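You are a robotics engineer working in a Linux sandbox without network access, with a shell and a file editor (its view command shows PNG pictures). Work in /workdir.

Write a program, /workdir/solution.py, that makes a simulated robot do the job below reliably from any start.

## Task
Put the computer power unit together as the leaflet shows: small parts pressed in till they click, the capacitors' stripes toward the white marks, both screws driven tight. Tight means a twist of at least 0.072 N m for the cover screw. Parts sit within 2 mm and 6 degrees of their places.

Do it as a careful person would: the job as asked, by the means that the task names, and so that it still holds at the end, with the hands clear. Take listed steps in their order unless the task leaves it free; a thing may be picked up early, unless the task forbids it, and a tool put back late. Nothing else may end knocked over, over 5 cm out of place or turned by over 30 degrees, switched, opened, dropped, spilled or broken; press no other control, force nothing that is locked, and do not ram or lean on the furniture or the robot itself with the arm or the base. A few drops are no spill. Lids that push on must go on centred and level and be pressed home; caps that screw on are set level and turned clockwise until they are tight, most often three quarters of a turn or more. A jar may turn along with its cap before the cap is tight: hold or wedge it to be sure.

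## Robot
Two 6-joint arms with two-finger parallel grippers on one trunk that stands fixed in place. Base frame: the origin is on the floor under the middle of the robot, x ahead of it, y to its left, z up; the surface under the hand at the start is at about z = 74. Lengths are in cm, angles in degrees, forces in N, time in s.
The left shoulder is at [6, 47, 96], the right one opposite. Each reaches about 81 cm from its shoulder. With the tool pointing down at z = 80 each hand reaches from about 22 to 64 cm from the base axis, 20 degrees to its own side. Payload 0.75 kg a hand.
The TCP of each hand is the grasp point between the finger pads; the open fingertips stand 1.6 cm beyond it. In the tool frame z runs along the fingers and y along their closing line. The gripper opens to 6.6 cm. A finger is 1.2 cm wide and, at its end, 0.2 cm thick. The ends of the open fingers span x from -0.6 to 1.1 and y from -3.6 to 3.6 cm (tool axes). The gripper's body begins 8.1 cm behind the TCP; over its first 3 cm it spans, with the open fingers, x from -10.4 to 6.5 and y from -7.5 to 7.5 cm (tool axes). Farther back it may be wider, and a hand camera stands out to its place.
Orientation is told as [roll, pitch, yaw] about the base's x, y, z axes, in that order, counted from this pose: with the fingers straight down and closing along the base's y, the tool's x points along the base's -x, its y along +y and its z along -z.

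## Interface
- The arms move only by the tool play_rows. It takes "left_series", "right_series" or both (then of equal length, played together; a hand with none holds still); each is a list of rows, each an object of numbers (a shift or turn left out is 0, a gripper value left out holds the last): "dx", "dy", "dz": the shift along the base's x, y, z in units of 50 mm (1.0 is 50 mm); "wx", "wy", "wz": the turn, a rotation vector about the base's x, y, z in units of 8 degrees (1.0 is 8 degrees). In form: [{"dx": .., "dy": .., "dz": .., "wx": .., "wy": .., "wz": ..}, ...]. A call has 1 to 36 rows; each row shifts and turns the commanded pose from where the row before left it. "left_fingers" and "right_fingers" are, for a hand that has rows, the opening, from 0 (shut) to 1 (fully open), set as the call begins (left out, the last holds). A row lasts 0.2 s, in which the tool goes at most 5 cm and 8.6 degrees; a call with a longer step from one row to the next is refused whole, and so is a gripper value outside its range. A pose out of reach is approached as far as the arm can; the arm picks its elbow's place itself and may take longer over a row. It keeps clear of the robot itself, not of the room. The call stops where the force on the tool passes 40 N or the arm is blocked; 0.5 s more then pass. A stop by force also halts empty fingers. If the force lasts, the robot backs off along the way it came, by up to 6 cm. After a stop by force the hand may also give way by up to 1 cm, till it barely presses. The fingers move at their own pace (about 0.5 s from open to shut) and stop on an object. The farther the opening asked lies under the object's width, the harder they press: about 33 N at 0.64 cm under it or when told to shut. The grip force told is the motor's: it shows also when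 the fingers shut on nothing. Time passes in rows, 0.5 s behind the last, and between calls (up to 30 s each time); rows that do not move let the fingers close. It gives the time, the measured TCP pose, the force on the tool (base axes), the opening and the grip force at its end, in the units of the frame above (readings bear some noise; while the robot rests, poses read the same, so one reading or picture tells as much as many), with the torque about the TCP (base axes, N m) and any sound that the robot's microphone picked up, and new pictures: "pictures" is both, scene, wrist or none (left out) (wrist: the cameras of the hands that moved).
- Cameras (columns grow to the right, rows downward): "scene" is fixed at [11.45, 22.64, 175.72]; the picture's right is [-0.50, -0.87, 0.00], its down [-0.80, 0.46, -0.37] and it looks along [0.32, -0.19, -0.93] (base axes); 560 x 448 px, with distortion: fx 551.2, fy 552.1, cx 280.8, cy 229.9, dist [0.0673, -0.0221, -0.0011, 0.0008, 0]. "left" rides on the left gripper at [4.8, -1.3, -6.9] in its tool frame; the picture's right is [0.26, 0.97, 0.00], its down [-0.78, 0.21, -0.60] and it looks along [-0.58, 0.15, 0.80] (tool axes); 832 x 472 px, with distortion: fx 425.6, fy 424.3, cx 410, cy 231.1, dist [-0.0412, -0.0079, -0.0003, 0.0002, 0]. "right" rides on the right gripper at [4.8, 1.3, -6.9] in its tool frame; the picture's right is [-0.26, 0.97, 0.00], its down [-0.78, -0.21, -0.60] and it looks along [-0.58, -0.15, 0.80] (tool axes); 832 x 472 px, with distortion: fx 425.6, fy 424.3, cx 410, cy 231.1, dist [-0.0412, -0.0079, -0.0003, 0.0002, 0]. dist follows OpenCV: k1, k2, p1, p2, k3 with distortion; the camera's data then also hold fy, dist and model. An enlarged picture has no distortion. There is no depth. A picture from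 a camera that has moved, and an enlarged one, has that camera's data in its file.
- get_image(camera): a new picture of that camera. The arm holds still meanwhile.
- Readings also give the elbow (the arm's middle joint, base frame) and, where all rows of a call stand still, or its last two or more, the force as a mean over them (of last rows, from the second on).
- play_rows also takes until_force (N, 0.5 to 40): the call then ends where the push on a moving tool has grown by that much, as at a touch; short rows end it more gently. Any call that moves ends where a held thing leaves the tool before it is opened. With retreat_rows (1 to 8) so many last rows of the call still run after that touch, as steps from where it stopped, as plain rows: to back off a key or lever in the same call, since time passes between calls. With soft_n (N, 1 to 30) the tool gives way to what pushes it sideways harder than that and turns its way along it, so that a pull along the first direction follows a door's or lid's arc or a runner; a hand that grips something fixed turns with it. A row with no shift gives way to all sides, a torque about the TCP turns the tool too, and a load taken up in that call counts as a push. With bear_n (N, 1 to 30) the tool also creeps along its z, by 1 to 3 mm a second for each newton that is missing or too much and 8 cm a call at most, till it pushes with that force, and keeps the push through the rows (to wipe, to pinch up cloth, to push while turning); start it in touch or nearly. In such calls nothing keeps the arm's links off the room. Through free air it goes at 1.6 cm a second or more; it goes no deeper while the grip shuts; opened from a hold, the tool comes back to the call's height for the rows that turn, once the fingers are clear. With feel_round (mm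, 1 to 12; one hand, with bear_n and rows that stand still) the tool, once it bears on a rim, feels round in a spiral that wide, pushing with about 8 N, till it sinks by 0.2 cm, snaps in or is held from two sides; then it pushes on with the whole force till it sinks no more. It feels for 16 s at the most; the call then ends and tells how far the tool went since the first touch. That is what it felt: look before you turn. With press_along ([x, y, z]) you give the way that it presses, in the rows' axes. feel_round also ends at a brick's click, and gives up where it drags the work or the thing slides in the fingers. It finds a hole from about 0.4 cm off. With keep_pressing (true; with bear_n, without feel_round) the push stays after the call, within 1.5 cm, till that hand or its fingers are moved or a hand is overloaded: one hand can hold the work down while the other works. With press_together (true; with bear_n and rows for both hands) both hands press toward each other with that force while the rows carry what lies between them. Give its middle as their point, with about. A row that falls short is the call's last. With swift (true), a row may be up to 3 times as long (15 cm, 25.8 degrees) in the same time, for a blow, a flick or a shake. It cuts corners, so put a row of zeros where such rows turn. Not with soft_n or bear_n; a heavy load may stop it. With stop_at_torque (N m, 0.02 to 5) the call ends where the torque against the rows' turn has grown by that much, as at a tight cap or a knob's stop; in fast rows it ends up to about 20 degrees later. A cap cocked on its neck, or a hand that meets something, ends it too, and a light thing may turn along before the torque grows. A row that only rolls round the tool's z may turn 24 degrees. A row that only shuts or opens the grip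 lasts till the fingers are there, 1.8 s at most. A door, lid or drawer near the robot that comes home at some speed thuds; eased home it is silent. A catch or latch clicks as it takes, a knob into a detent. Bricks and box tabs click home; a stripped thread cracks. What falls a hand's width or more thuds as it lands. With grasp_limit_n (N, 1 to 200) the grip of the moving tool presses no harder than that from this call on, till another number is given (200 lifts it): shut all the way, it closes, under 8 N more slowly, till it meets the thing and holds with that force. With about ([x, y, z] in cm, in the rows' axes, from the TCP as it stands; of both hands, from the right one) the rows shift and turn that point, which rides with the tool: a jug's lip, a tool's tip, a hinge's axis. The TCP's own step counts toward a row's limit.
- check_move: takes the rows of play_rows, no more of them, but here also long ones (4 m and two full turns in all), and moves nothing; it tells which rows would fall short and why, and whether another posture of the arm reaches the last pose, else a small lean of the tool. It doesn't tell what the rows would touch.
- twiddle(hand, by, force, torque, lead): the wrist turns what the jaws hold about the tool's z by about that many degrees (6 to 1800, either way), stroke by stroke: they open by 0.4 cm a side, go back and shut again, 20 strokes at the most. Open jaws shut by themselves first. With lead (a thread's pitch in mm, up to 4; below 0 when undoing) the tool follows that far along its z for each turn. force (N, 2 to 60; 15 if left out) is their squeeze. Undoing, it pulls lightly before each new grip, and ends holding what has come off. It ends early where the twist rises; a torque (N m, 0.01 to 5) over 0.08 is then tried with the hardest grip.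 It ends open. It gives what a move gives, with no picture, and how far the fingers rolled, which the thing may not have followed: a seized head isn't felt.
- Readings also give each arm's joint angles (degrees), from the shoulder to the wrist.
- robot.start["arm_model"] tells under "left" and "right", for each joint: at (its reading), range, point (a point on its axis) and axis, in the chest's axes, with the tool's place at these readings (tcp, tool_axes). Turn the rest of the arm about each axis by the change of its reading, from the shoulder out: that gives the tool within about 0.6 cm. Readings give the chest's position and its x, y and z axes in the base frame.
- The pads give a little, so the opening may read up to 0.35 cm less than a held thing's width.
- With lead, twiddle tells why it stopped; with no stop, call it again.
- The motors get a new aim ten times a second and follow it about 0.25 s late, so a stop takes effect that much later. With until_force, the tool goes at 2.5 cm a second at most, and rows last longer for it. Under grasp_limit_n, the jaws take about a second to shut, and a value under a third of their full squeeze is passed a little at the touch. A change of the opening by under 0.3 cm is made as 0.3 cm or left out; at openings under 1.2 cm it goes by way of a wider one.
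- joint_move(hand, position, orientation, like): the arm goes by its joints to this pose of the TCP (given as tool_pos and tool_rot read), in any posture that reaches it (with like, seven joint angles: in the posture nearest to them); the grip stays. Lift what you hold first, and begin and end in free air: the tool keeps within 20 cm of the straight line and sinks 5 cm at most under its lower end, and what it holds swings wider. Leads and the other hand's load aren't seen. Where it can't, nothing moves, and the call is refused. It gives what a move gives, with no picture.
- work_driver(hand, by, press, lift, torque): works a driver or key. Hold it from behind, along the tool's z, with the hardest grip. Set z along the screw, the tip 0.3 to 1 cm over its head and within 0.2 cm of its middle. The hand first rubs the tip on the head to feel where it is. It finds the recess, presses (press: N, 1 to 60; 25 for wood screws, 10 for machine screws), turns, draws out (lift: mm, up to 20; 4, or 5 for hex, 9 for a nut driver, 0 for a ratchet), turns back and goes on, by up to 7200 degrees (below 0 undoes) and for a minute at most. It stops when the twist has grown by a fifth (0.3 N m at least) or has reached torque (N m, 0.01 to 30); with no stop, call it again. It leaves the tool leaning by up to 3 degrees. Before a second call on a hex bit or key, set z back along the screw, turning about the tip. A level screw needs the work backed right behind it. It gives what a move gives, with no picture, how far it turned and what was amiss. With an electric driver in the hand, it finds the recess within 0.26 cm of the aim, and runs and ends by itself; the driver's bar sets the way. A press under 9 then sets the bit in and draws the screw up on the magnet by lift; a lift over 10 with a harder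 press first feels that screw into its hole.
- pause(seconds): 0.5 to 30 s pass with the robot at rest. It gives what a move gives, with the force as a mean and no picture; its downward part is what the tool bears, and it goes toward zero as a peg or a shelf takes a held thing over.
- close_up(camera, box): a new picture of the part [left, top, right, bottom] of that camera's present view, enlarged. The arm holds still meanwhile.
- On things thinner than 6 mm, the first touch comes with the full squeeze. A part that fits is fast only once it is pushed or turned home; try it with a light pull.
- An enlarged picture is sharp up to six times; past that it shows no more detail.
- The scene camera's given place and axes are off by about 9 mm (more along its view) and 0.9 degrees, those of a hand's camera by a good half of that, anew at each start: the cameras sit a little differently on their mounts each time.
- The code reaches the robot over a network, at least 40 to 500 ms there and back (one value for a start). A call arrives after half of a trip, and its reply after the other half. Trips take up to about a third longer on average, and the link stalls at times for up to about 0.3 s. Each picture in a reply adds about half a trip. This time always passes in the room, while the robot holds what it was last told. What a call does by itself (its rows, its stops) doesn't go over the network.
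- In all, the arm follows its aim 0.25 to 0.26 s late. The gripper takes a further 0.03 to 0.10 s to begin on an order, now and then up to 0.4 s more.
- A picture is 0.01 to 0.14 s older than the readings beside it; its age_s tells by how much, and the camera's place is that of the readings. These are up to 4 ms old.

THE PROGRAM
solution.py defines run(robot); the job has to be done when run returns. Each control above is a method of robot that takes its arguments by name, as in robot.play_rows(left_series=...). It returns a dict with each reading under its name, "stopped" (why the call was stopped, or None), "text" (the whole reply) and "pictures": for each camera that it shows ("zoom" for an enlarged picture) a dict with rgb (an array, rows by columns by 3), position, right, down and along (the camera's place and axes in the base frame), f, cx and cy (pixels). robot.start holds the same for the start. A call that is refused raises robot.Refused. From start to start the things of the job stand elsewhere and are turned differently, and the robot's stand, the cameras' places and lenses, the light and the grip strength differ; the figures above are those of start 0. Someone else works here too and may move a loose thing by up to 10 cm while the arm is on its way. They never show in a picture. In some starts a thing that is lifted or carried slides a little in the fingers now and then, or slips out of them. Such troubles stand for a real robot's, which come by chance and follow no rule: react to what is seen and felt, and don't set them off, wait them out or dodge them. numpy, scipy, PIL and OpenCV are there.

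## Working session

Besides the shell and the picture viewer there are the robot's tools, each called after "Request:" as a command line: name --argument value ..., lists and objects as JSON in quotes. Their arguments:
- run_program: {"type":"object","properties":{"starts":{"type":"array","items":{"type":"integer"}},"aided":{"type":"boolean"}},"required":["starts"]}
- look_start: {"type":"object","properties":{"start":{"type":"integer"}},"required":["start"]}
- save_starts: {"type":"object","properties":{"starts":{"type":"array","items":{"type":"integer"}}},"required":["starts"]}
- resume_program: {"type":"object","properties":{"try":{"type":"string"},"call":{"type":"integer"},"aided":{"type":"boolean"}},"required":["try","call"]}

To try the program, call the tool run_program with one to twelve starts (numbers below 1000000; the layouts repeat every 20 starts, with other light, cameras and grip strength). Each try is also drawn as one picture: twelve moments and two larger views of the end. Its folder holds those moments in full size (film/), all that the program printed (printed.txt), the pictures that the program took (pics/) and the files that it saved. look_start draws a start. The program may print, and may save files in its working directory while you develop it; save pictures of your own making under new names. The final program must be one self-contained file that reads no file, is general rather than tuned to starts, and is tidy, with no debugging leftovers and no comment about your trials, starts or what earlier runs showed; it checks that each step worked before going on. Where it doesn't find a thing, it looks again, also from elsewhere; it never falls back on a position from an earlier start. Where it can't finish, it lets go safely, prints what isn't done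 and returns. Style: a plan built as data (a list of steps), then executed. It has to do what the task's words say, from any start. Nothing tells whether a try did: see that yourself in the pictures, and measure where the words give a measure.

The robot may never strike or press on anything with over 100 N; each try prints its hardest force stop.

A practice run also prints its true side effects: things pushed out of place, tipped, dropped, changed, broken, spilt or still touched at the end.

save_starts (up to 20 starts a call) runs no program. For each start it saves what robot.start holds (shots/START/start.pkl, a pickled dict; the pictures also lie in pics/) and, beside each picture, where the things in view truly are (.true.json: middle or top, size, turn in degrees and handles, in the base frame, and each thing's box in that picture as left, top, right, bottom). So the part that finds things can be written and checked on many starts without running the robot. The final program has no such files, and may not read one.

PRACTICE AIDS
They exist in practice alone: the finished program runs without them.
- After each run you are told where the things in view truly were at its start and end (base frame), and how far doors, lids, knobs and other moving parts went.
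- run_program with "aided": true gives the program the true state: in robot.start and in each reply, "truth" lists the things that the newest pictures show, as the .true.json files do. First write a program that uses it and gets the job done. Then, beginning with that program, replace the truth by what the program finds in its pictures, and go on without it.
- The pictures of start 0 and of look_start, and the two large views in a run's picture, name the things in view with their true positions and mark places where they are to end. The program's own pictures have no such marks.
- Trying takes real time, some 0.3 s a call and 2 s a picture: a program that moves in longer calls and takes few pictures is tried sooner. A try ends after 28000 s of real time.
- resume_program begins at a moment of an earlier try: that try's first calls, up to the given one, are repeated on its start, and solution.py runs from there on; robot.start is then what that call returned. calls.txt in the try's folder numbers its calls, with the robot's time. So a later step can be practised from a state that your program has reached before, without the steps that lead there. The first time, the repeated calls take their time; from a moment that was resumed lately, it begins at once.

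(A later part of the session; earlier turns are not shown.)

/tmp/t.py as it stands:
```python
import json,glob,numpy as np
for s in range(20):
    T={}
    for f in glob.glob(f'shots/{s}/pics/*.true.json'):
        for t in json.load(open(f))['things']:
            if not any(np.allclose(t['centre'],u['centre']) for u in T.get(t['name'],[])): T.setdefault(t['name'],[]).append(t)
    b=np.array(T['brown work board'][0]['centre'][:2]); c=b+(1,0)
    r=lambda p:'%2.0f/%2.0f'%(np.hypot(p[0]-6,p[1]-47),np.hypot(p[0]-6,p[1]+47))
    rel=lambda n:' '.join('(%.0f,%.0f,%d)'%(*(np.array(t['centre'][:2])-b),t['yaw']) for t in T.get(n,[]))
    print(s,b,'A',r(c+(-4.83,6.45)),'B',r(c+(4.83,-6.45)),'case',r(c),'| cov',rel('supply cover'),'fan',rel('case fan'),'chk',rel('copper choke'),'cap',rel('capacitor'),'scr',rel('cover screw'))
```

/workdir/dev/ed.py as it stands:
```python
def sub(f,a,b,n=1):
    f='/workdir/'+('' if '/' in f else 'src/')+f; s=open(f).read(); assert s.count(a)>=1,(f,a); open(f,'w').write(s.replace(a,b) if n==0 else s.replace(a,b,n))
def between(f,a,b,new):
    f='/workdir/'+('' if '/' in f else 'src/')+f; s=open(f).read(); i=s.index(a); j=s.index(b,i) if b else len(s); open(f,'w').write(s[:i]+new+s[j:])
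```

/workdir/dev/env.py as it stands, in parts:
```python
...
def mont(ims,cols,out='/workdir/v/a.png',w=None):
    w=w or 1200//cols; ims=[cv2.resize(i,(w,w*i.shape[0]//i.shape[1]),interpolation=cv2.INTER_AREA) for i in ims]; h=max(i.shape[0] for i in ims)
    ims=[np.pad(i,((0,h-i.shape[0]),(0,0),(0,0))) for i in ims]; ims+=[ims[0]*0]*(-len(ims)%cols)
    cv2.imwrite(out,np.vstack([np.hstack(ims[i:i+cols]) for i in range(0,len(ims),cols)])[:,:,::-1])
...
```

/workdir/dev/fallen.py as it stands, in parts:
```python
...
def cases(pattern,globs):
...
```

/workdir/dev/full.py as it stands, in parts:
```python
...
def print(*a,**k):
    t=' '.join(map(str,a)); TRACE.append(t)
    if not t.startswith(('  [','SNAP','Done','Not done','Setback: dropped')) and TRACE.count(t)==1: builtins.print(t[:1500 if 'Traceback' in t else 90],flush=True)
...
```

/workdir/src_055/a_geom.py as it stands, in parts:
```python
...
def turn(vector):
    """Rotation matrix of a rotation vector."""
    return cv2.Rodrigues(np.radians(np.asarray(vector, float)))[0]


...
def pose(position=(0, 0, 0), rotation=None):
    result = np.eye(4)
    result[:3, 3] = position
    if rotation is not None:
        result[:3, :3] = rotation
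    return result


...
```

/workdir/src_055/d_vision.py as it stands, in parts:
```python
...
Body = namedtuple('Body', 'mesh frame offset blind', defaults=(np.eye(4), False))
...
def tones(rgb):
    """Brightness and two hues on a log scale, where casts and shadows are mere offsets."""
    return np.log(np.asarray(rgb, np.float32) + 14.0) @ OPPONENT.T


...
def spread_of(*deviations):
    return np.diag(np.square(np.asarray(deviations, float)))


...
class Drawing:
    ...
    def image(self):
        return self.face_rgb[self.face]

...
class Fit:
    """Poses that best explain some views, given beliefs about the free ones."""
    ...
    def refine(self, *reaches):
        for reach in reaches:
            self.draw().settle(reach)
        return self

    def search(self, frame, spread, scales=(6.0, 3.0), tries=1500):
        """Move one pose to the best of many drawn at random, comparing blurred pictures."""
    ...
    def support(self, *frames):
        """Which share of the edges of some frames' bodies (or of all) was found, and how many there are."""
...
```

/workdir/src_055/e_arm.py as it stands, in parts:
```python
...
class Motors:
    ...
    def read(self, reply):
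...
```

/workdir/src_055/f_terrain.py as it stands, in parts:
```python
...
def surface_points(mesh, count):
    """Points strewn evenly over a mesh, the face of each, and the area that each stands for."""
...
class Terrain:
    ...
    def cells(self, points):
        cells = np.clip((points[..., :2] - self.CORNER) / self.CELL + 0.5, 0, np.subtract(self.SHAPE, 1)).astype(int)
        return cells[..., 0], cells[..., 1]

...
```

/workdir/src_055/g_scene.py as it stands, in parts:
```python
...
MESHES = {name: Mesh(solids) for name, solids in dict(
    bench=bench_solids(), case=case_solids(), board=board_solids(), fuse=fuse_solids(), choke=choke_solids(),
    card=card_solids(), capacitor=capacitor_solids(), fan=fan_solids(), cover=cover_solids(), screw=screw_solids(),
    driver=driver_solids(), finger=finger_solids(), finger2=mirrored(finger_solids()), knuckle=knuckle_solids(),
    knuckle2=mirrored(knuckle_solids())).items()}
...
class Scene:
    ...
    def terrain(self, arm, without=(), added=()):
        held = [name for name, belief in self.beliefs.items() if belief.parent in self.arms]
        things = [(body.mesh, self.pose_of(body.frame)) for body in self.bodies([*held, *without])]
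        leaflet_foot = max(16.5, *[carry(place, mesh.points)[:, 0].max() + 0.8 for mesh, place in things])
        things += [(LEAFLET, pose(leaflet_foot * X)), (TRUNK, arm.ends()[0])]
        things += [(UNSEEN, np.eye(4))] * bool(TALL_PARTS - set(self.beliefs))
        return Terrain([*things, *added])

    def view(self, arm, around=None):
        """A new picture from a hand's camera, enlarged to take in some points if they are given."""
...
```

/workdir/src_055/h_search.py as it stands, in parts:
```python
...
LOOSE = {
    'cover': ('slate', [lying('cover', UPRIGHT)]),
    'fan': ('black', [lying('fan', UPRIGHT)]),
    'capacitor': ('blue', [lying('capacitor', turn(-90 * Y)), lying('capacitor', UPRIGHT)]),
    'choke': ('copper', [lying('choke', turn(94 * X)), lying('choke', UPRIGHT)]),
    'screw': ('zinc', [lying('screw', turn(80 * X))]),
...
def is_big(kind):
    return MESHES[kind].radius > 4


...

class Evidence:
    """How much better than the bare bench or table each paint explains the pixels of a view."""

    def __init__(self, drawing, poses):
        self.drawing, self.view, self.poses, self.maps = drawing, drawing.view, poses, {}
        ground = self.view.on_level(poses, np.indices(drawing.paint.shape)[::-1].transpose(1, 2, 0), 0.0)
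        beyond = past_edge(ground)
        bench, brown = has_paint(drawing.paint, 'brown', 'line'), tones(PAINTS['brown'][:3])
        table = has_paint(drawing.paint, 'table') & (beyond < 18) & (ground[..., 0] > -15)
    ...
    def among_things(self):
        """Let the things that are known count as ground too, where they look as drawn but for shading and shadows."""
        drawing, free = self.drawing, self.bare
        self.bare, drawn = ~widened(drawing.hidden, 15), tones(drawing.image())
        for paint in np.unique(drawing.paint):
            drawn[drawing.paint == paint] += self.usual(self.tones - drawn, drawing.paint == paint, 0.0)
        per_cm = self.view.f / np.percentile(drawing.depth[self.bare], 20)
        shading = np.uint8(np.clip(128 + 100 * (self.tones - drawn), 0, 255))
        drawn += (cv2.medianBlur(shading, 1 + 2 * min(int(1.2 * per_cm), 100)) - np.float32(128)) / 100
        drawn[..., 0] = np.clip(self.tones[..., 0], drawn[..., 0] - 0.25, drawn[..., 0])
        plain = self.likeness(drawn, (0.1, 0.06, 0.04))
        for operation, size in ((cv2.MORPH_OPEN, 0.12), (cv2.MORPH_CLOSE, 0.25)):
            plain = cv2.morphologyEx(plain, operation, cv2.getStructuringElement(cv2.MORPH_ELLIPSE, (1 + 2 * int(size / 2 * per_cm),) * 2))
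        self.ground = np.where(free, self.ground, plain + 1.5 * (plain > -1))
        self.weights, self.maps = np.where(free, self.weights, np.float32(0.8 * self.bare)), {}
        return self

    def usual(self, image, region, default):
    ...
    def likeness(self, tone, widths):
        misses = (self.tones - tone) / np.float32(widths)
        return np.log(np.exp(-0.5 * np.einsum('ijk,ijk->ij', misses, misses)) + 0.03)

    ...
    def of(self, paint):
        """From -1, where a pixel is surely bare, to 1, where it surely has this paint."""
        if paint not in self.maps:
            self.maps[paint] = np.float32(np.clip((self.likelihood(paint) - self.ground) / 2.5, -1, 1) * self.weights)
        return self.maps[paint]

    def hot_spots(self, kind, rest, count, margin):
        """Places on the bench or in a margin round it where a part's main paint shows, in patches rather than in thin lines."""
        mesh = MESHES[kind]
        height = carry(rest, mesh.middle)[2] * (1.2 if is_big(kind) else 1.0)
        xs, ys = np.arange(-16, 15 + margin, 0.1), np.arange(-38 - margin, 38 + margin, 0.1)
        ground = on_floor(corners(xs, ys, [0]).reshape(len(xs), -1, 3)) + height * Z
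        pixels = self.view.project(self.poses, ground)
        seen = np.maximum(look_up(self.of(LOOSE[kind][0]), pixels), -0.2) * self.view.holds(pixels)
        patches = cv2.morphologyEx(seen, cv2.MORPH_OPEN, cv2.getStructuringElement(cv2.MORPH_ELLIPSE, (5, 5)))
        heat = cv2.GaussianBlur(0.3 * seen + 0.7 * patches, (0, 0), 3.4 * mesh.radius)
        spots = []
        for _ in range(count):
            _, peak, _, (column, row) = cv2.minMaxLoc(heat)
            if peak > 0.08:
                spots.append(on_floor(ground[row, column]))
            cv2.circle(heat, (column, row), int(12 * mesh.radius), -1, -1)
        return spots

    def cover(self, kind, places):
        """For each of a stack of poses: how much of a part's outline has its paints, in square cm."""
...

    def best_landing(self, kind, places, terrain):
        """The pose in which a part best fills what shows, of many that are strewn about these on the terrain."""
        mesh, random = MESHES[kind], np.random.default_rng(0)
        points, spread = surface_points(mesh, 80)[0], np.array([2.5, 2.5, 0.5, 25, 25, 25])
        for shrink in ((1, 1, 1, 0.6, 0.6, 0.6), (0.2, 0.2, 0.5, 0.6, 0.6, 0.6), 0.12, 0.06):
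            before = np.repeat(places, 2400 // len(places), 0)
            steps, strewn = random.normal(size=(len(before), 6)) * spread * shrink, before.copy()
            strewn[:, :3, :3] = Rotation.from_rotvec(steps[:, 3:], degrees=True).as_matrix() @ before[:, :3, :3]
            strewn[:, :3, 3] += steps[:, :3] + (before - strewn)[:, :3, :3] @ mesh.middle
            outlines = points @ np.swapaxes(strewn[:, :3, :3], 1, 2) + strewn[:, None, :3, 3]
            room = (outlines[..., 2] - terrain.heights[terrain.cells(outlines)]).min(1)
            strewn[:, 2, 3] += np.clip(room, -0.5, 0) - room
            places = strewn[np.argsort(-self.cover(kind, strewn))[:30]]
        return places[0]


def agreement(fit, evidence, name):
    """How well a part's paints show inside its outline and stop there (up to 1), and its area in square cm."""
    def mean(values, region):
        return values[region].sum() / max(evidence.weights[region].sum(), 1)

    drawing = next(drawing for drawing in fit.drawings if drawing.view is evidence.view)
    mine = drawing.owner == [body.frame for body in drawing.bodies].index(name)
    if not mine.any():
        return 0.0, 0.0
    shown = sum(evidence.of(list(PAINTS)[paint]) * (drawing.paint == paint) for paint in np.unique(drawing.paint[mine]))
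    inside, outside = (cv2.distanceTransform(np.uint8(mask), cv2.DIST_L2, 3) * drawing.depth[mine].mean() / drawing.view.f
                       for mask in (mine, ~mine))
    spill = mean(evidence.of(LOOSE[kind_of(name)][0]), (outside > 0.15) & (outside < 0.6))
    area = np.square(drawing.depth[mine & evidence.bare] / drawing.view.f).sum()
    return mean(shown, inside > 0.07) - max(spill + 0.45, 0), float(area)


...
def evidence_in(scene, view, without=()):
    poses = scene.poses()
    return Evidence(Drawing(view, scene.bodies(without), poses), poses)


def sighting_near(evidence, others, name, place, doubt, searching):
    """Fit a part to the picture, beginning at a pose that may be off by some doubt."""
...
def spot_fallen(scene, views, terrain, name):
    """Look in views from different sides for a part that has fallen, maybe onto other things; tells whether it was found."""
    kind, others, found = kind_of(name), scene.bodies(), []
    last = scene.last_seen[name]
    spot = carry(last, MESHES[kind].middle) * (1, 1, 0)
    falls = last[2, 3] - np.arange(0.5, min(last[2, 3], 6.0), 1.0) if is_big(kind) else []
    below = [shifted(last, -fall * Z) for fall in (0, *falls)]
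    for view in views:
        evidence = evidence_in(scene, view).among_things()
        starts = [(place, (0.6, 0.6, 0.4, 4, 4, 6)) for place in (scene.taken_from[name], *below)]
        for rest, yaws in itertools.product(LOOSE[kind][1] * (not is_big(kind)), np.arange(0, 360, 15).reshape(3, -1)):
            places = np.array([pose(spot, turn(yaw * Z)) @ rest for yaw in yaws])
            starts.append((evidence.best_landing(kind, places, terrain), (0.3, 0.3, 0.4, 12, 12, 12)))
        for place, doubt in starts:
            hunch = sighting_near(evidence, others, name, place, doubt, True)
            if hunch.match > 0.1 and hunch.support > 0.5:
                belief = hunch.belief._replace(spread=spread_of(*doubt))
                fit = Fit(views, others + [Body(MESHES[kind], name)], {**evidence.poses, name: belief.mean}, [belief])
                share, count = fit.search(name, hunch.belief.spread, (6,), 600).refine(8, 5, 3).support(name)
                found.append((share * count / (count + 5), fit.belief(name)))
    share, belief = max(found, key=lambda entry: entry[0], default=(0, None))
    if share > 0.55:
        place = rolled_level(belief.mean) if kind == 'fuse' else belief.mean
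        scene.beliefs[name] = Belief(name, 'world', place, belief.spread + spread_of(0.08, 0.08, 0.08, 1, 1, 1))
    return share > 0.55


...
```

View /workdir/v/a.png

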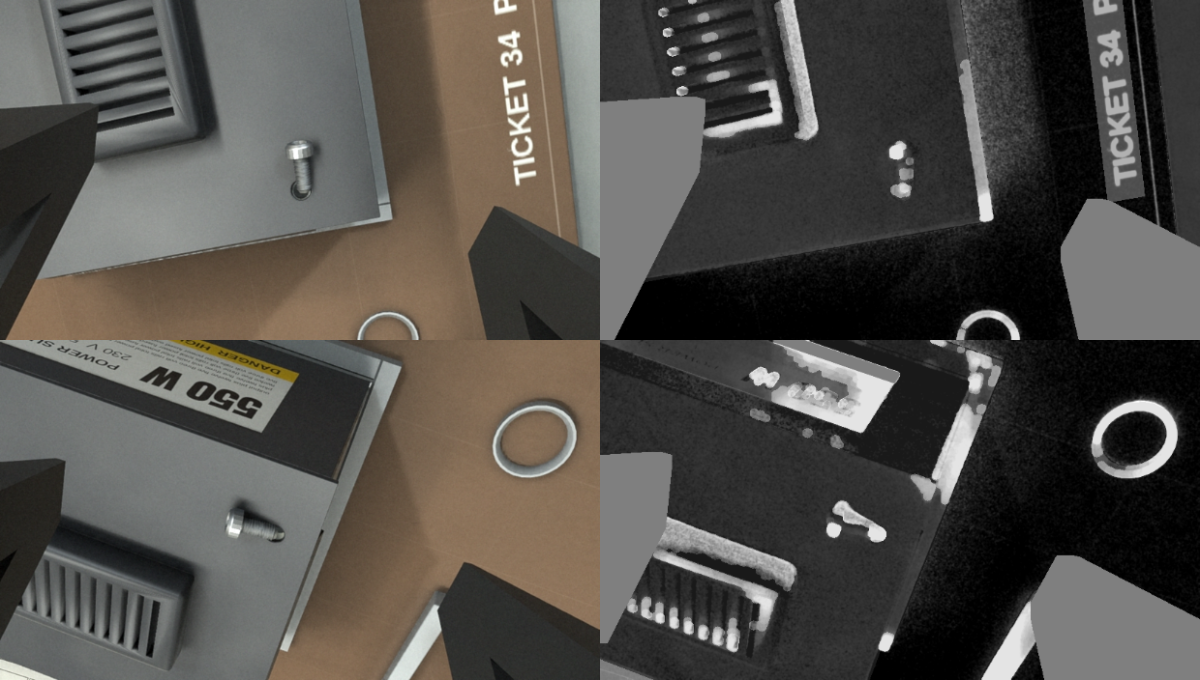

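```bash
cd /workdir && export OMP_NUM_THREADS=1 OPENBLAS_NUM_THREADS=1 && rm -f v/a.png && timeout 550 python3 dev/fallen.py screw '04[5-9]*' '05*' 2>&1 | cut -c1-150
```

```text
0 045_start20:959 screw 1 was (-5.54 -9.14 0.32|77 39 43) now (-5.51 -9.15 0.33|74 49 32) 6s
1 045_start21:86 screw 1 was (14.67 4.81 0.20|18 -103 -128) now (14.67 4.82 0.20|18 -104 -127) 5s
2 045_start22:92 screw 1 was (14.26 4.56 0.06|67 -17 -33) now (14.28 4.56 0.14|66 -29 -18) 4s
3 045_start23:1056 screw 1 was (-14.87 -20.42 0.08|21 93 126) now (-14.86 -20.43 0.13|40 98 138) 5s
4 045_start25:998 screw 1 was (-11.14 9.72 0.18|62 -51 -62) now (-11.13 9.73 0.18|65 -49 -64) 4s
5 045_start29:1060 screw 1 was (-6.32 -28.39 0.20|16 101 129) now (-6.32 -28.39 0.21|17 102 129) 11s
6 045_start31:942 screw 1 was (-7.39 6.00 0.26|62 -55 -64) now (-7.39 6.00 0.23|61 -54 -64) 6s
7 045_start34:86 screw 1 was None now (-11.78 -8.20 2.35|14 107 122) 4s
8 045_start34:1289 screw 1 was (-8.09 3.23 0.00|64 35 -30) now (-8.08 3.25 0.08|74 -7 28) 6s
9 046_start60:124 screw 2 was (-12.65 -16.18 0.13|19 92 99) now (-12.65 -16.18 0.13|19 92 99) 4s
10 046_start61:804 screw 1 was (-3.50 6.25 8.46|39 -64 -91) now (-3.49 6.25 8.45|55 -58 -111) 8s
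11 053_start80:1037 screw 2 was (-3.24 -11.11 0.14|12 -106 -137) now (-3.23 -11.09 0.12|-21 -86 -108) 5s
12 054_start102:1141 screw 2 was None now False 6s
13 054_start102:1287 screw 2 was (5.77 -6.55 8.54|31 -92 -145) now (5.76 -6.55 8.53|-49 75 133) 6s
14 054_start93:1192 screw 2 was (-3.78 6.70 8.52|70 20 1) now (-3.96 6.66 8.72|77 34 6) 5s
15 056_start108:905 screw 1 was (-5.49 8.13 0.58|92 -57 -72) now (-5.54 8.14 0.40|71 -64 -56) 6s
16 056_start108:1046 screw 1 was (-5.54 8.11 0.51|49 -76 -42) now (-5.54 8.11 0.51|49 -76 -42) 4s
17 056_start108:1076 screw 1 was None now False 4s
18 056_start108:1230 screw 1 was None now (-5.51 7.86 0.39|53 -78 -55) 4s
19 056_start108:1371 screw 1 was None now False 5s
20 056_start117:1380 screw 2 was (-3.26 6.61 7.85|1 2 165) now (-3.25 6.60 7.87|0 3 165) 6s
21 056_start117:1408 screw 2 was (-4.04 6.28 8.39|38 42 126) now (-4.05 6.27 8.41|31 45 113) 8s
22 056_start117:1440 screw 2 was (-4.11 6.21 8.24|39 40 125) now (-4.22 6.14 8.22|52 44 136) 7s
```

View /workdir/v/a.png

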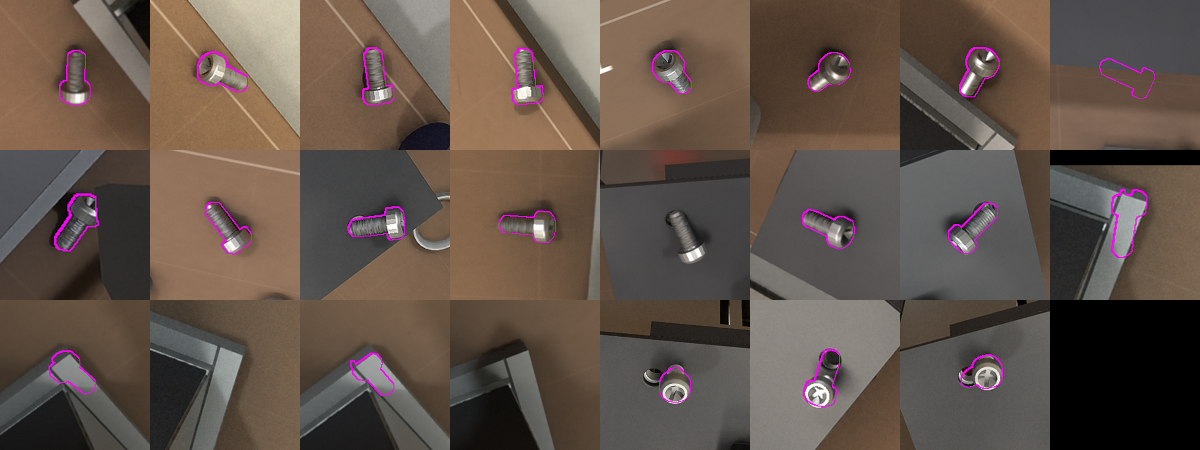

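```bash
cd /workdir && export OMP_NUM_THREADS=1 OPENBLAS_NUM_THREADS=1 && cat > /tmp/a.py <<'E'
import sys; sys.argv=['x']
exec(open('/workdir/dev/fallen.py').read())
def disc(size): return cv2.getStructuringElement(cv2.MORPH_ELLIPSE,(1+2*int(size/2),)*2)
def rough(e):
    d=e.drawing; per_cm=e.view.f/np.percentile(d.depth[e.bare],20)
    def relief(image,size): return cv2.morphologyEx(image,cv2.MORPH_GRADIENT,disc(size))
    known=relief(tones(d.image())[...,0],0.3*per_cm)>0.05
    r=relief(cv2.GaussianBlur(e.tones[...,0],(0,0),0.02*per_cm),0.12*per_cm)*~known
    r=cv2.morphologyEx(cv2.morphologyEx(r,cv2.MORPH_CLOSE,disc(0.4*per_cm)),cv2.MORPH_OPEN,disc(0.3*per_cm))
    print(per_cm,np.median(r))
    return np.clip(r/0.12-1,-1,1)
ims=[]
for tag,S,views,name,was in cases('screw',['056_start108','054_start102','054_start93','046_start61']):
    if tag.split(':')[1] not in ('905','1141','1192','804'): continue
    for v in views:
        e=evidence_in(S,v).among_things(); ims+=[cv2.resize(v.rgb,(310,176)),cv2.resize(np.uint8(np.dstack([127+127*rough(e)*e.bare]*3)),(310,176))]
mont(ims,4)
E
rm -f v/a.png; python3 /tmp/a.py
```

```text
42.836578213619426 0.030565262
43.0863185916 0.02774334
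34.118422093798856 0.01606512
58.361600950156735 0.015971899
40.90140754855872 0.017345905
44.14502106835715 0.015523434
35.8669092877987 0.025874615
47.1680330687312 0.021064758
```

View /workdir/v/a.png

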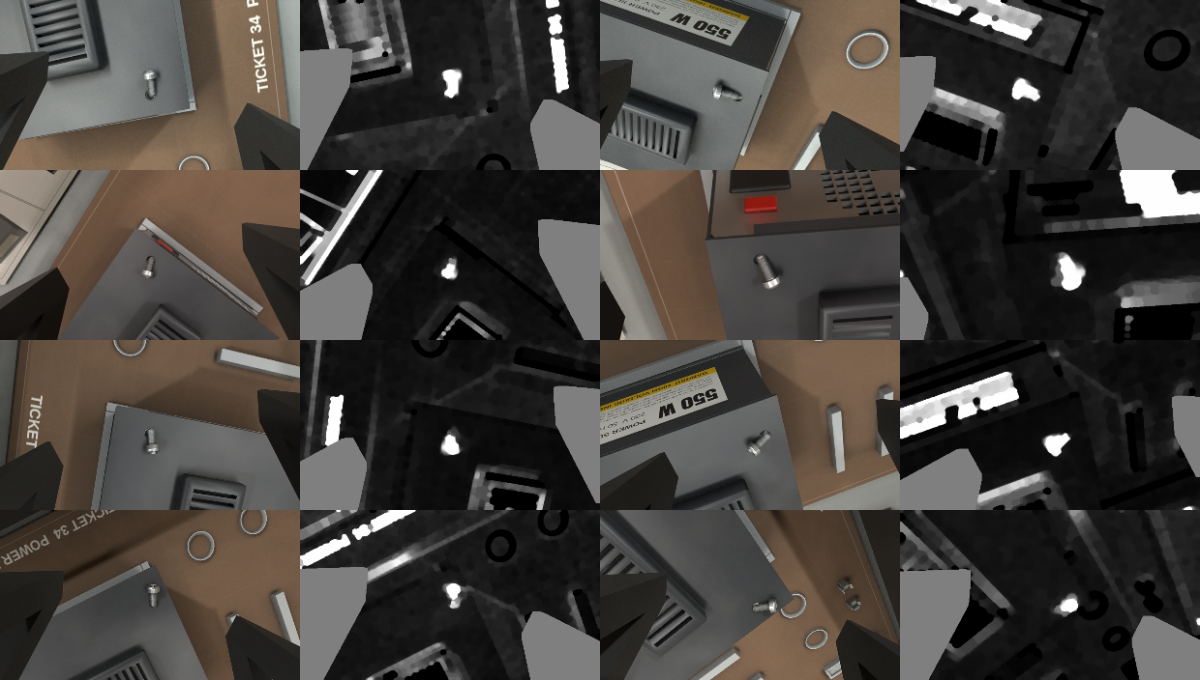

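```bash
cd /workdir && export OMP_NUM_THREADS=1 OPENBLAS_NUM_THREADS=1 && cat dev/ed.py && cat > /tmp/e.py <<'E'
exec(open('/workdir/dev/ed.py').read())
f='h_search.py'
sub(f,'''class Evidence:''','''def morphed(image, *steps):
    """An image after some morphological operations, each with a disc of its own size."""
    for operation, size in steps:
        image = cv2.morphologyEx(image, operation, cv2.getStructuringElement(cv2.MORPH_ELLIPSE, (1 + 2 * int(size / 2),) * 2))
    return image


class Evidence:''')
sub(f,'''        """Let the things that are known count as ground too, where they look as drawn but for shading and shadows."""''',
'''        """Let the things that are known count as ground too, where they look as drawn but for shading and shadows.

        Zinc has much the tone of the unit's sheet metal, so there it is told by being rough where the drawing is smooth.
        """''')
sub(f,'''        shading = np.uint8(''','''        smooth = morphed(tones(drawing.image())[..., 0], (cv2.MORPH_GRADIENT, 0.3 * per_cm)) < 0.05
        rough = morphed(cv2.GaussianBlur(self.tones[..., 0], (0, 0), 0.02 * per_cm), (cv2.MORPH_GRADIENT, 0.12 * per_cm))
        rough = morphed(rough * smooth, (cv2.MORPH_CLOSE, 0.4 * per_cm), (cv2.MORPH_OPEN, 0.3 * per_cm))
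        shading = np.uint8(''')
between(f,'        plain = self.likeness(drawn,','        self.ground = np.where(free','''        plain = morphed(self.likeness(drawn, (0.1, 0.06, 0.04)), (cv2.MORPH_OPEN, 0.12 * per_cm), (cv2.MORPH_CLOSE, 0.25 * per_cm))
''')
sub(f,'''np.float32(0.8 * self.bare)), {}
''','''np.float32(0.8 * self.bare)), {}
        self.maps['zinc'] = np.where(free, self.of('zinc'), np.clip(rough / 0.12 - 1, -0.3 - 0.7 * smooth, 1) * self.weights).astype(np.float32)
''')
sub(f,'''        patches = cv2.morphologyEx(seen, cv2.MORPH_OPEN, cv2.getStructuringElement(cv2.MORPH_ELLIPSE, (5, 5)))
        heat = cv2.GaussianBlur(0.3 * seen + 0.7 * patches,''','''        heat = cv2.GaussianBlur(0.3 * seen + 0.7 * morphed(seen, (cv2.MORPH_OPEN, 5)),''')
between(f,'\n    def best_landing','\n\ndef agreement','''

def best_landing(evidences, kind, places, terrain):
    """The pose in which a part best fills what shows in some views, of many that are strewn about these on the terrain."""
    mesh, random = MESHES[kind], np.random.default_rng(0)
    points, spread = surface_points(mesh, 80)[0], np.array([2.5, 2.5, 0.5, 25, 25, 25])
    for shrink in ((1, 1, 1, 0.6, 0.6, 0.6), (0.2, 0.2, 0.5, 0.6, 0.6, 0.6), 0.12, 0.06):
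        before = np.repeat(places, 2400 // len(places), 0)
        steps, strewn = random.normal(size=(len(before), 6)) * spread * shrink, before.copy()
        strewn[:, :3, :3] = Rotation.from_rotvec(steps[:, 3:], degrees=True).as_matrix() @ before[:, :3, :3]
        strewn[:, :3, 3] += steps[:, :3] + (before - strewn)[:, :3, :3] @ mesh.middle
        outlines = points @ np.swapaxes(strewn[:, :3, :3], 1, 2) + strewn[:, None, :3, 3]
        room = (outlines[..., 2] - terrain.heights[terrain.cells(outlines)]).min(1)
        strewn[:, 2, 3] += np.clip(room, -0.5, 0) - room
        places = strewn[np.argsort(-sum(evidence.cover(kind, strewn) for evidence in evidences))[:30]]
    return places[0]
''')
between(f,'    for view in views:\n        evidence = evidence_in(scene, view).among','    share, belief = max(found','''    evidences = [evidence_in(scene, view).among_things() for view in views]
    starts = [(place, (0.6, 0.6, 0.4, 4, 4, 6)) for place in (scene.taken_from[name], *below)]
    for rest, yaws in itertools.product(LOOSE[kind][1] * (not is_big(kind)), np.arange(0, 360, 15).reshape(4, -1)):
        places = np.array([pose(spot, turn(yaw * Z)) @ rest for yaw in yaws])
        starts.append((best_landing(evidences, kind, places, terrain), (0.3, 0.3, 0.4, 12, 12, 12)))
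    for evidence, (place, doubt) in itertools.product(evidences, starts):
        hunch = sighting_near(evidence, others, name, place, doubt, True)
        if hunch.match > 0.1 and hunch.support > 0.5:
            belief = hunch.belief._replace(spread=spread_of(*doubt))
            fit = Fit(views, others + [Body(MESHES[kind], name)], {**evidence.poses, name: belief.mean}, [belief])
            share, count = fit.search(name, hunch.belief.spread, (6,), 600).refine(8, 5, 3).support(name)
            found.append((share * count / (count + 5), fit.belief(name)))
''')
E
python3 /tmp/e.py && sed -n '/def best_place/,/^def agreement/p' src/h_search.py | sed -n '10,18p' && rm -f v/a.png && timeout 550 python3 dev/fallen.py screw '04[5-9]*' '05*' 2>&1 | cut -c1-150
```

```text
def sub(f,a,b,n=1):
    f='/workdir/'+('' if '/' in f else 'src/')+f; s=open(f).read(); assert s.count(a)>=1,(f,a); open(f,'w').write(s.replace(a,b) if n==0 else s.replace(a,b,n))
def between(f,a,b,new):
    f='/workdir/'+('' if '/' in f else 'src/')+f; s=open(f).read(); i=s.index(a); j=s.index(b,i) if b else len(s); open(f,'w').write(s[:i]+new+s[j:])
            spot, reach = shifts[best % len(shifts)], reach / 3
            yaws = yaws[best // len(shifts)] + np.linspace(-sweep, sweep, 7)
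        return places[best]


def best_landing(evidences, kind, places, terrain):
    """The pose in which a part best fills what shows in some views, of many that are strewn about these on the terrain."""
    mesh, random = MESHES[kind], np.random.default_rng(0)
    points, spread = surface_points(mesh, 80)[0], np.array([2.5, 2.5, 0.5, 25, 25, 25])
0 045_start20:959 screw 1 was (-5.54 -9.14 0.32|77 39 43) now (-5.51 -9.15 0.32|77 44 38) 8s
1 045_start21:86 screw 1 was (14.67 4.81 0.20|18 -103 -128) now (14.67 4.82 0.20|18 -104 -127) 7s
2 045_start22:92 screw 1 was (14.26 4.56 0.06|67 -17 -33) now (14.25 4.53 0.02|45 -50 26) 7s
3 045_start23:1056 screw 1 was (-14.87 -20.42 0.08|21 93 126) now (-14.87 -20.42 0.11|40 95 139) 6s
4 045_start25:998 screw 1 was (-11.14 9.72 0.18|62 -51 -62) now (-11.13 9.73 0.18|65 -49 -64) 6s
5 045_start29:1060 screw 1 was (-6.32 -28.39 0.20|16 101 129) now (-6.32 -28.39 0.21|16 102 129) 14s
6 045_start31:942 screw 1 was (-7.39 6.00 0.26|62 -55 -64) now (-7.39 6.00 0.23|61 -54 -64) 9s
7 045_start34:86 screw 1 was None now (-11.78 -8.20 2.35|14 107 122) 6s
8 045_start34:1289 screw 1 was (-8.09 3.23 0.00|64 35 -30) now (-8.07 3.25 0.08|74 -11 32) 8s
9 046_start60:124 screw 2 was (-12.65 -16.18 0.13|19 92 99) now (-12.88 -16.13 0.52|33 103 93) 6s
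10 046_start61:804 screw 1 was (-3.50 6.25 8.46|39 -64 -91) now (-3.50 6.26 8.45|36 -64 -87) 10s
11 053_start80:1037 screw 2 was (-3.24 -11.11 0.14|12 -106 -137) now (-3.23 -11.10 0.13|-48 80 116) 8s
12 054_start102:1141 screw 2 was None now (5.73 -6.25 8.19|-12 -57 -94) 9s
13 054_start102:1287 screw 2 was (5.77 -6.55 8.54|31 -92 -145) now (5.76 -6.53 8.52|-3 -81 -113) 8s
14 054_start93:1192 screw 2 was (-3.78 6.70 8.52|70 20 1) now (-3.70 6.57 8.47|59 -6 22) 9s
15 056_start108:905 screw 1 was (-5.49 8.13 0.58|92 -57 -72) now (-3.95 6.38 8.47|68 -26 27) 8s
16 056_start108:1046 screw 1 was (-5.54 8.11 0.51|49 -76 -42) now (-3.98 6.47 8.63|84 -35 35) 5s
17 056_start108:1076 screw 1 was None now False 5s
18 056_start108:1230 screw 1 was None now (-4.03 6.45 8.86|98 -20 22) 5s
19 056_start108:1371 screw 1 was None now (-3.99 6.68 9.07|107 -36 12) 4s
20 056_start117:1380 screw 2 was (-3.26 6.61 7.85|1 2 165) now (-4.04 6.43 8.24|17 40 75) 9s
21 056_start117:1408 screw 2 was (-4.04 6.28 8.39|38 42 126) now (-3.41 6.34 8.02|-14 -19 -163) 9s
22 056_start117:1440 screw 2 was (-4.11 6.21 8.24|39 40 125) now (-4.01 6.20 8.21|-54 -24 -161) 9s
```

View /workdir/v/a.png

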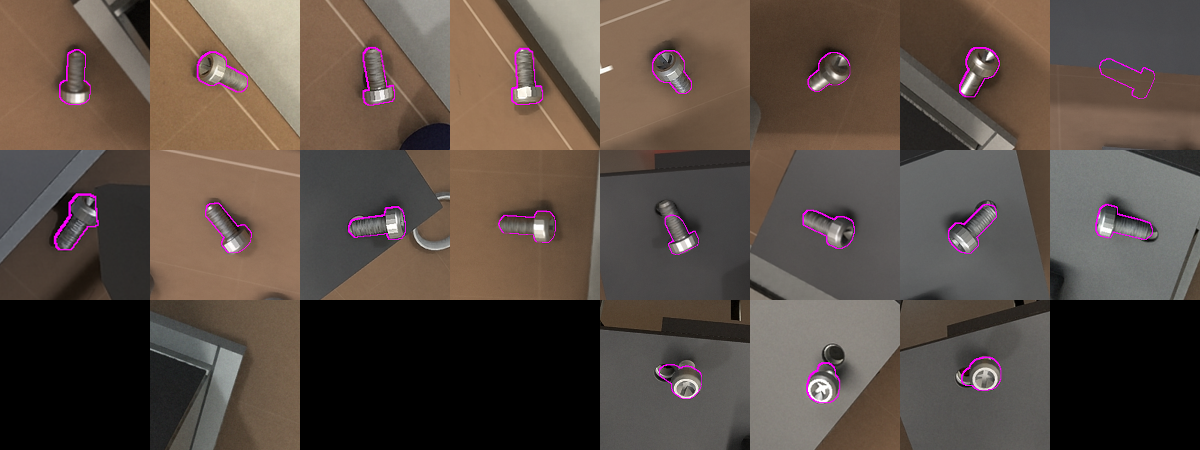

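```bash
cd /workdir && cat src/i_grasp.py | sed -n '1,130p'; sed -n '/def finger_solids/,/^def knuckle/p' src/c_models.py; sed -n '1,50p' src/f_terrain.py
```

```text
# ---------------------------------------------------------------- choosing grasps

# The fingers close on point along one of the axes, or turned from it by one of the skews about the way up.
# Their tips go one of the depths past it, with the pads off centre by one of the slides, and they lean
# about the closing line by up to lean. They need a span between them, and end up a width apart.
# A bulky part blocks the camera's view unless the hand leans so that the camera looks down past it.
Grip = namedtuple('Grip', 'point axes width depths lean slides up skews bulky risk', defaults=((0.0,), Z, (0,), False, 0.0))
Grasp = namedtuple('Grasp', 'tool point axis width span cost')
Move = namedtuple('Move', 'arm grasp target final')

BESIDE_STRIPE = [turn(angle * Z) @ Y for angle in (0, -15, 15, -30, 30, -45, 45)]
GRIPS = {
    'board': [Grip((-0.09, -0.64, 2.9), [X], 2.92, (0.7,), 45)],
    'fuse': [Grip((0, 0, 0), [turn(angle * Y) @ X for angle in (0, -10, 10, -20, 20)], 0.62, (0.45, 0.2), 30)],
    'choke': [Grip((0, 0, 1.95), [X], 2.66, (0.5, 0.25, 0.1), 45), Grip((0, 0, 2.75), [Y], 1.1, (1.05, 0.75, 0.5), 30)],
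    'card': [Grip((0, 0, 3.7), [X], 0.52, (0.7, 0.14), 45)],
    'capacitor': [Grip((0, 0, 3.0), BESIDE_STRIPE, 2.14, (0.6, 0.35), 45)],
    'fan': [Grip((0, 0, 7.5), [Y], 2.52, (0.5, 0.25), 45)],
    'cover': [Grip((0, 0, 8.7), [X], 4.25, (0.65, 0.45), 37.5, bulky=True)],
    'screw': [Grip((0, 0, 1.33), [X], 0.9, (0.3, 0.2), 0, (0.0, -0.3, 0.3))],
}
PAD_MIDDLE, FINGER_END, LEAST_PLAY = 0.3, 1.6, 0.35
FINGERTIP = np.array([PAD_MIDDLE, 0, FINGER_END])
STEEPEST_LEAN, RESTAGING, CRAMPED = 60, 2.5, 5.0
COVER_SEAT = (0, 0, 0.73)


def is_upright(place):
    return place[2, 2] > 0.9


def grips_on(kind, place, rough):
    """The grips on a part. One that lies can also be taken across and along, or roughly so."""
    grips, mesh, up = GRIPS[kind], MESHES[kind], place[2, :3]
    if is_upright(place):
        return grips
    across, along = unit(np.cross(up, Z)), unit(Z - up * up[2])
    points = surface_points(mesh, 2000)[0]
    near = points[np.abs(points[:, 2] - grips[0].point[2]) < 0.8]
    top = grips[0]._replace(axes=[across], width=np.ptp(near @ across), lean=STEEPEST_LEAN, up=up)
    ends = top._replace(point=mesh.middle, axes=[along], width=np.ptp(mesh.points @ along), risk=2.0 * (kind == 'screw'))
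    if not rough:
        return [*grips, top, ends]
    spots = [top.point] + [(0, 0, 2.0), (0, 0, 0.9)] * (kind == 'capacitor')
    rolled = [turn(angle * along) @ across for angle in range(-21, 22, 7)]
    return [*(top._replace(point=spot, axes=rolled, depths=(0.35, 0.2, 0.05), skews=range(-40, 41, 8)) for spot in spots),
            ends._replace(depths=(0.1, -0.05, -0.2), slides=(-0.3, 0.0, 0.3))]


def grasps_of(kind, place, rough=False):
    """Poses of the tool in a part's own axes."""
    grasps = []
    for grip in grips_on(kind, place, rough):
        leans = np.arange(-grip.lean, grip.lean + 1, 7.5)
        for axis, lean, sign, skew in itertools.product(grip.axes, leans, (1, -1), grip.skews):
            side, along = sign * axis, turn(lean * axis) @ unit(axis * (axis @ grip.up) - grip.up)
            rotation = turn(skew * grip.up) @ np.c_[np.cross(side, along), side, along]
            span = grip.width + MESHES[kind].radius * abs(skew) / 72
            for (rank, depth), slide in itertools.product(enumerate(grip.depths), grip.slides):
                tool = pose(grip.point - rotation @ (FINGERTIP + (slide, 0, -depth)), rotation)
                cost = grip.risk + 0.3 * rank + abs(slide) + (skew / 20)**2 + 16 * grip.bulky * max(-rotation[2, 0], 0)
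                grasps.append(Grasp(tool, np.array(grip.point), side, grip.width, span, cost))
    return grasps


def grasp_costs(arm, terrain, places, grasps, lift):
    """How awkward each grasp is for a part at each of these places; infinite where it cannot be."""
    tools = places[:, None] @ np.array([grasp.tool for grasp in grasps])
    leans = np.degrees(np.arccos(np.clip(-tools[..., 2, 2], -1, 1)))
    cost = (leans / 45)**4 + (leans / 60)**2 + (tools[..., 2, 1] / 0.4)**2
    cost[(leans > STEEPEST_LEAN + 5) | (np.abs(tools[..., 2, 1]) > 0.4)] = np.inf
    for tool in arm.failed_poses:
        cost[(np.abs(tools - tool)[..., :3].max((-1, -2)) < 0.1) & (np.abs(tools - tool)[..., 3].max(-1) < 1.5)] += 3
    spans = np.array([grasp.span for grasp in grasps]) + np.zeros(cost.shape)
    for span in np.unique(spans):
        rows, columns = np.nonzero(np.isfinite(cost) & (spans == span))
        for first in range(0, len(rows), 2000):
            mine = rows[first:first + 2000], columns[first:first + 2000]
            cost[mine] += stance_costs(arm, terrain, tools[mine], min(span + 2 * LEAST_PLAY, FULL_OPENING), lift)
    return cost


def stance_costs(arm, terrain, tools, opening, lift):
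    """How awkward and how cramped each of a stack of tool poses is, to be held and to be lifted from."""
    joints = arm.joints_for(tools)
    cost = 0.5 * (strain(joints) + strain(arm.joints_for(tools + lift * np.outer(np.r_[Z, 0], (0, 0, 0, 1)))))
    outline = hand_outline(opening)
    fine = np.flatnonzero(np.isfinite(cost))
    cost[fine[terrain.forearm_clearance(arm, joints[fine]) < 0]] = np.inf
    cramped = np.flatnonzero(np.isfinite(cost))
    for extra, penalty in ((2, 0.3), (1, 1.0), (0, 4.0), (-1, np.inf)):
        raised = outline - np.outer(outline[:, 3] == 0, (0, 0, 0.8 * (MARGINS[max(extra, 0)] - MARGINS[0]), 0))
        cramped = cramped[terrain.clearance(tools[cramped], raised, extra) < 0]
        cost[cramped] += penalty
    return cost


def steady_rests(kind, place):
    """The ways in which a part stays as it is set down: as it lies at a place, or stood up."""
    return [lying(kind, place[:3, :3])] * (not is_upright(place)) + [rest for rest in LOOSE[kind][1] if is_upright(rest)]


def staging_places(kind, terrain, rests):
    """Poses in which a part can be set down on free stretches of the bench."""
    free = cv2.distanceTransform(np.uint8(np.abs(terrain.heights) < 0.05), cv2.DIST_L2, 3) * terrain.CELL
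    free, places = np.minimum(cv2.blur(free, (5, 5)), 4.5), []
    points = np.vstack([surface_points(MESHES[kind], 200)[0], MESHES[kind].points])
    while True:
        _, room, _, (column, row) = cv2.minMaxLoc(free)
        if room < 1.8:
            return np.array(places).reshape(-1, 4, 4)
        cv2.circle(free, (column, row), 55, 0, -1)
        spot = (*(terrain.CORNER + terrain.CELL * np.array([row, column])), 0)
        for place in [pose(spot, turn(yaw * Z)) @ rest for rest in rests for yaw in range(0, 360, 20)]:
            outline = carry(place, points)
            if terrain.grown[(2, *terrain.cells(outline))].max() < 0.8 * MARGINS[2] + 0.05:
                places += [place] * int(kind != 'cover' or past_edge(outline).max() < 0)


def costs_for_both(scene, places, grasps, lift=3.0, **changes):
    """The costs of grasps for the left arm and, in further columns, for the right one."""
    return np.hstack([grasp_costs(arm, scene.terrain(arm, **changes), places, grasps, lift) for arm in scene.arms.values()])


def roomy_opening(grasp):
    """How far the fingers open for a grasp where nothing is in their way."""
    return min(1.3 * grasp.span + 1.3, FULL_OPENING)


def cheapest_move(scene, here, grasps, targets, ways, finals):
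def finger_solids():
    """The finger on the tool's +y side, with its tip on the plane y = 0."""
    tip = [(-0.2, 0, 1.600), (0.800, 0, 1.600), (-0.2, 0.16, 1.600), (0.800, 0.16, 1.600)]
    root = [(-2.01, 0.5, -3.600), (2.01, 0.49, -3.600)]
    root += [(-1.900, 2.300, -3.600), (1.82, 2.48, -3.600)]
    return hull(tip + root, 'black')


def knuckle_solids():
# ---------------------------------------------------------------- keeping clear

MARGINS = np.array([0.1, 0.2, 0.4, 0.8, 1.5, 2.5, 4.5])
TABLE_LEVEL = -1.2


def lattice(xs, ys, zs, spacing):
    """Points on the faces of a box."""
    axes = [np.linspace(a, b, int(math.ceil((b - a) / spacing)) + 1) for a, b in (xs, ys, zs)]
    points = corners(*axes)
    return points[((points == points.min(0)) | (points == points.max(0))).any(1)]


def finger_outline():
    """Points on the finger of the +y side, with the grade of margin that each needs."""
    points = []
    for z in (1.6, 1.25, 0.9, 0.45, 0.0, -0.6, -1.2, -2.0, -2.8, -3.6):
        part = (1.6 - z) / 5.2
        for x in np.linspace(-0.2 - 1.8 * part, 0.8 + 1.2 * part, 3 + int(3 * part)):
            points += [(x, y, z, 0 if z > -0.1 else 1) for y in (0.5 * part, 0.16 + 2.25 * part)]
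    knuckle = lattice((-2.8, 2.8), (0.55, 3.2), (-7.0, -4.5), 1.4)
    return np.vstack([points, np.c_[knuckle, np.full(len(knuckle), 2)]])


FINGER = finger_outline()
PALM = np.vstack([np.c_[points, np.full(len(points), grade)] for points, grade in (
    (lattice((-3.1, 3.1), (-7.5, 7.5), (-9.6, -7.2), 1.6), 3),
    (lattice((3.1, 6.5), (-2.6, 2.6), (-9.6, -6.9), 1.8), 3),
    (lattice((-2.1, 2.1), (-2.1, 2.1), (-2.3, 0), 1.5) @ turn(-25 * Y) + (-8.25, 0, -10.4), 3),
    (lattice((-3.0, 3.0), (-3.0, 3.0), (-22.0, -10.0), 3.0), 4))])


def hand_outline(opening):
    finger = FINGER + (0, opening / 2, 0, 0)
    return np.vstack([finger, finger * (1, -1, 1, 1), PALM])


def surface_points(mesh, count):
    """Points strewn evenly over a mesh, the face of each, and the area that each stands for."""
    a, b, c = (mesh.points[mesh.faces[:, k]] for k in range(3))
    areas = np.cumsum(np.linalg.norm(np.cross(b - a, c - a), axis=1) / 2)
    face = np.searchsorted(areas, (np.arange(count) + 0.5) / count * areas[-1])
    u, v = np.sqrt(np.arange(count) * 0.7549 % 1)[:, None], (np.arange(count) * 0.5698 % 1)[:, None]
    return a[face] * (1 - u) + b[face] * u * (1 - v) + c[face] * u * v, face, areas[-1] / count


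class Terrain:
    """How high things stand over each spot. What clears it may also rise straight up."""

    CELL, CORNER, SHAPE = 0.1, np.array([-40.0, -60.0]), (800, 1200)
```

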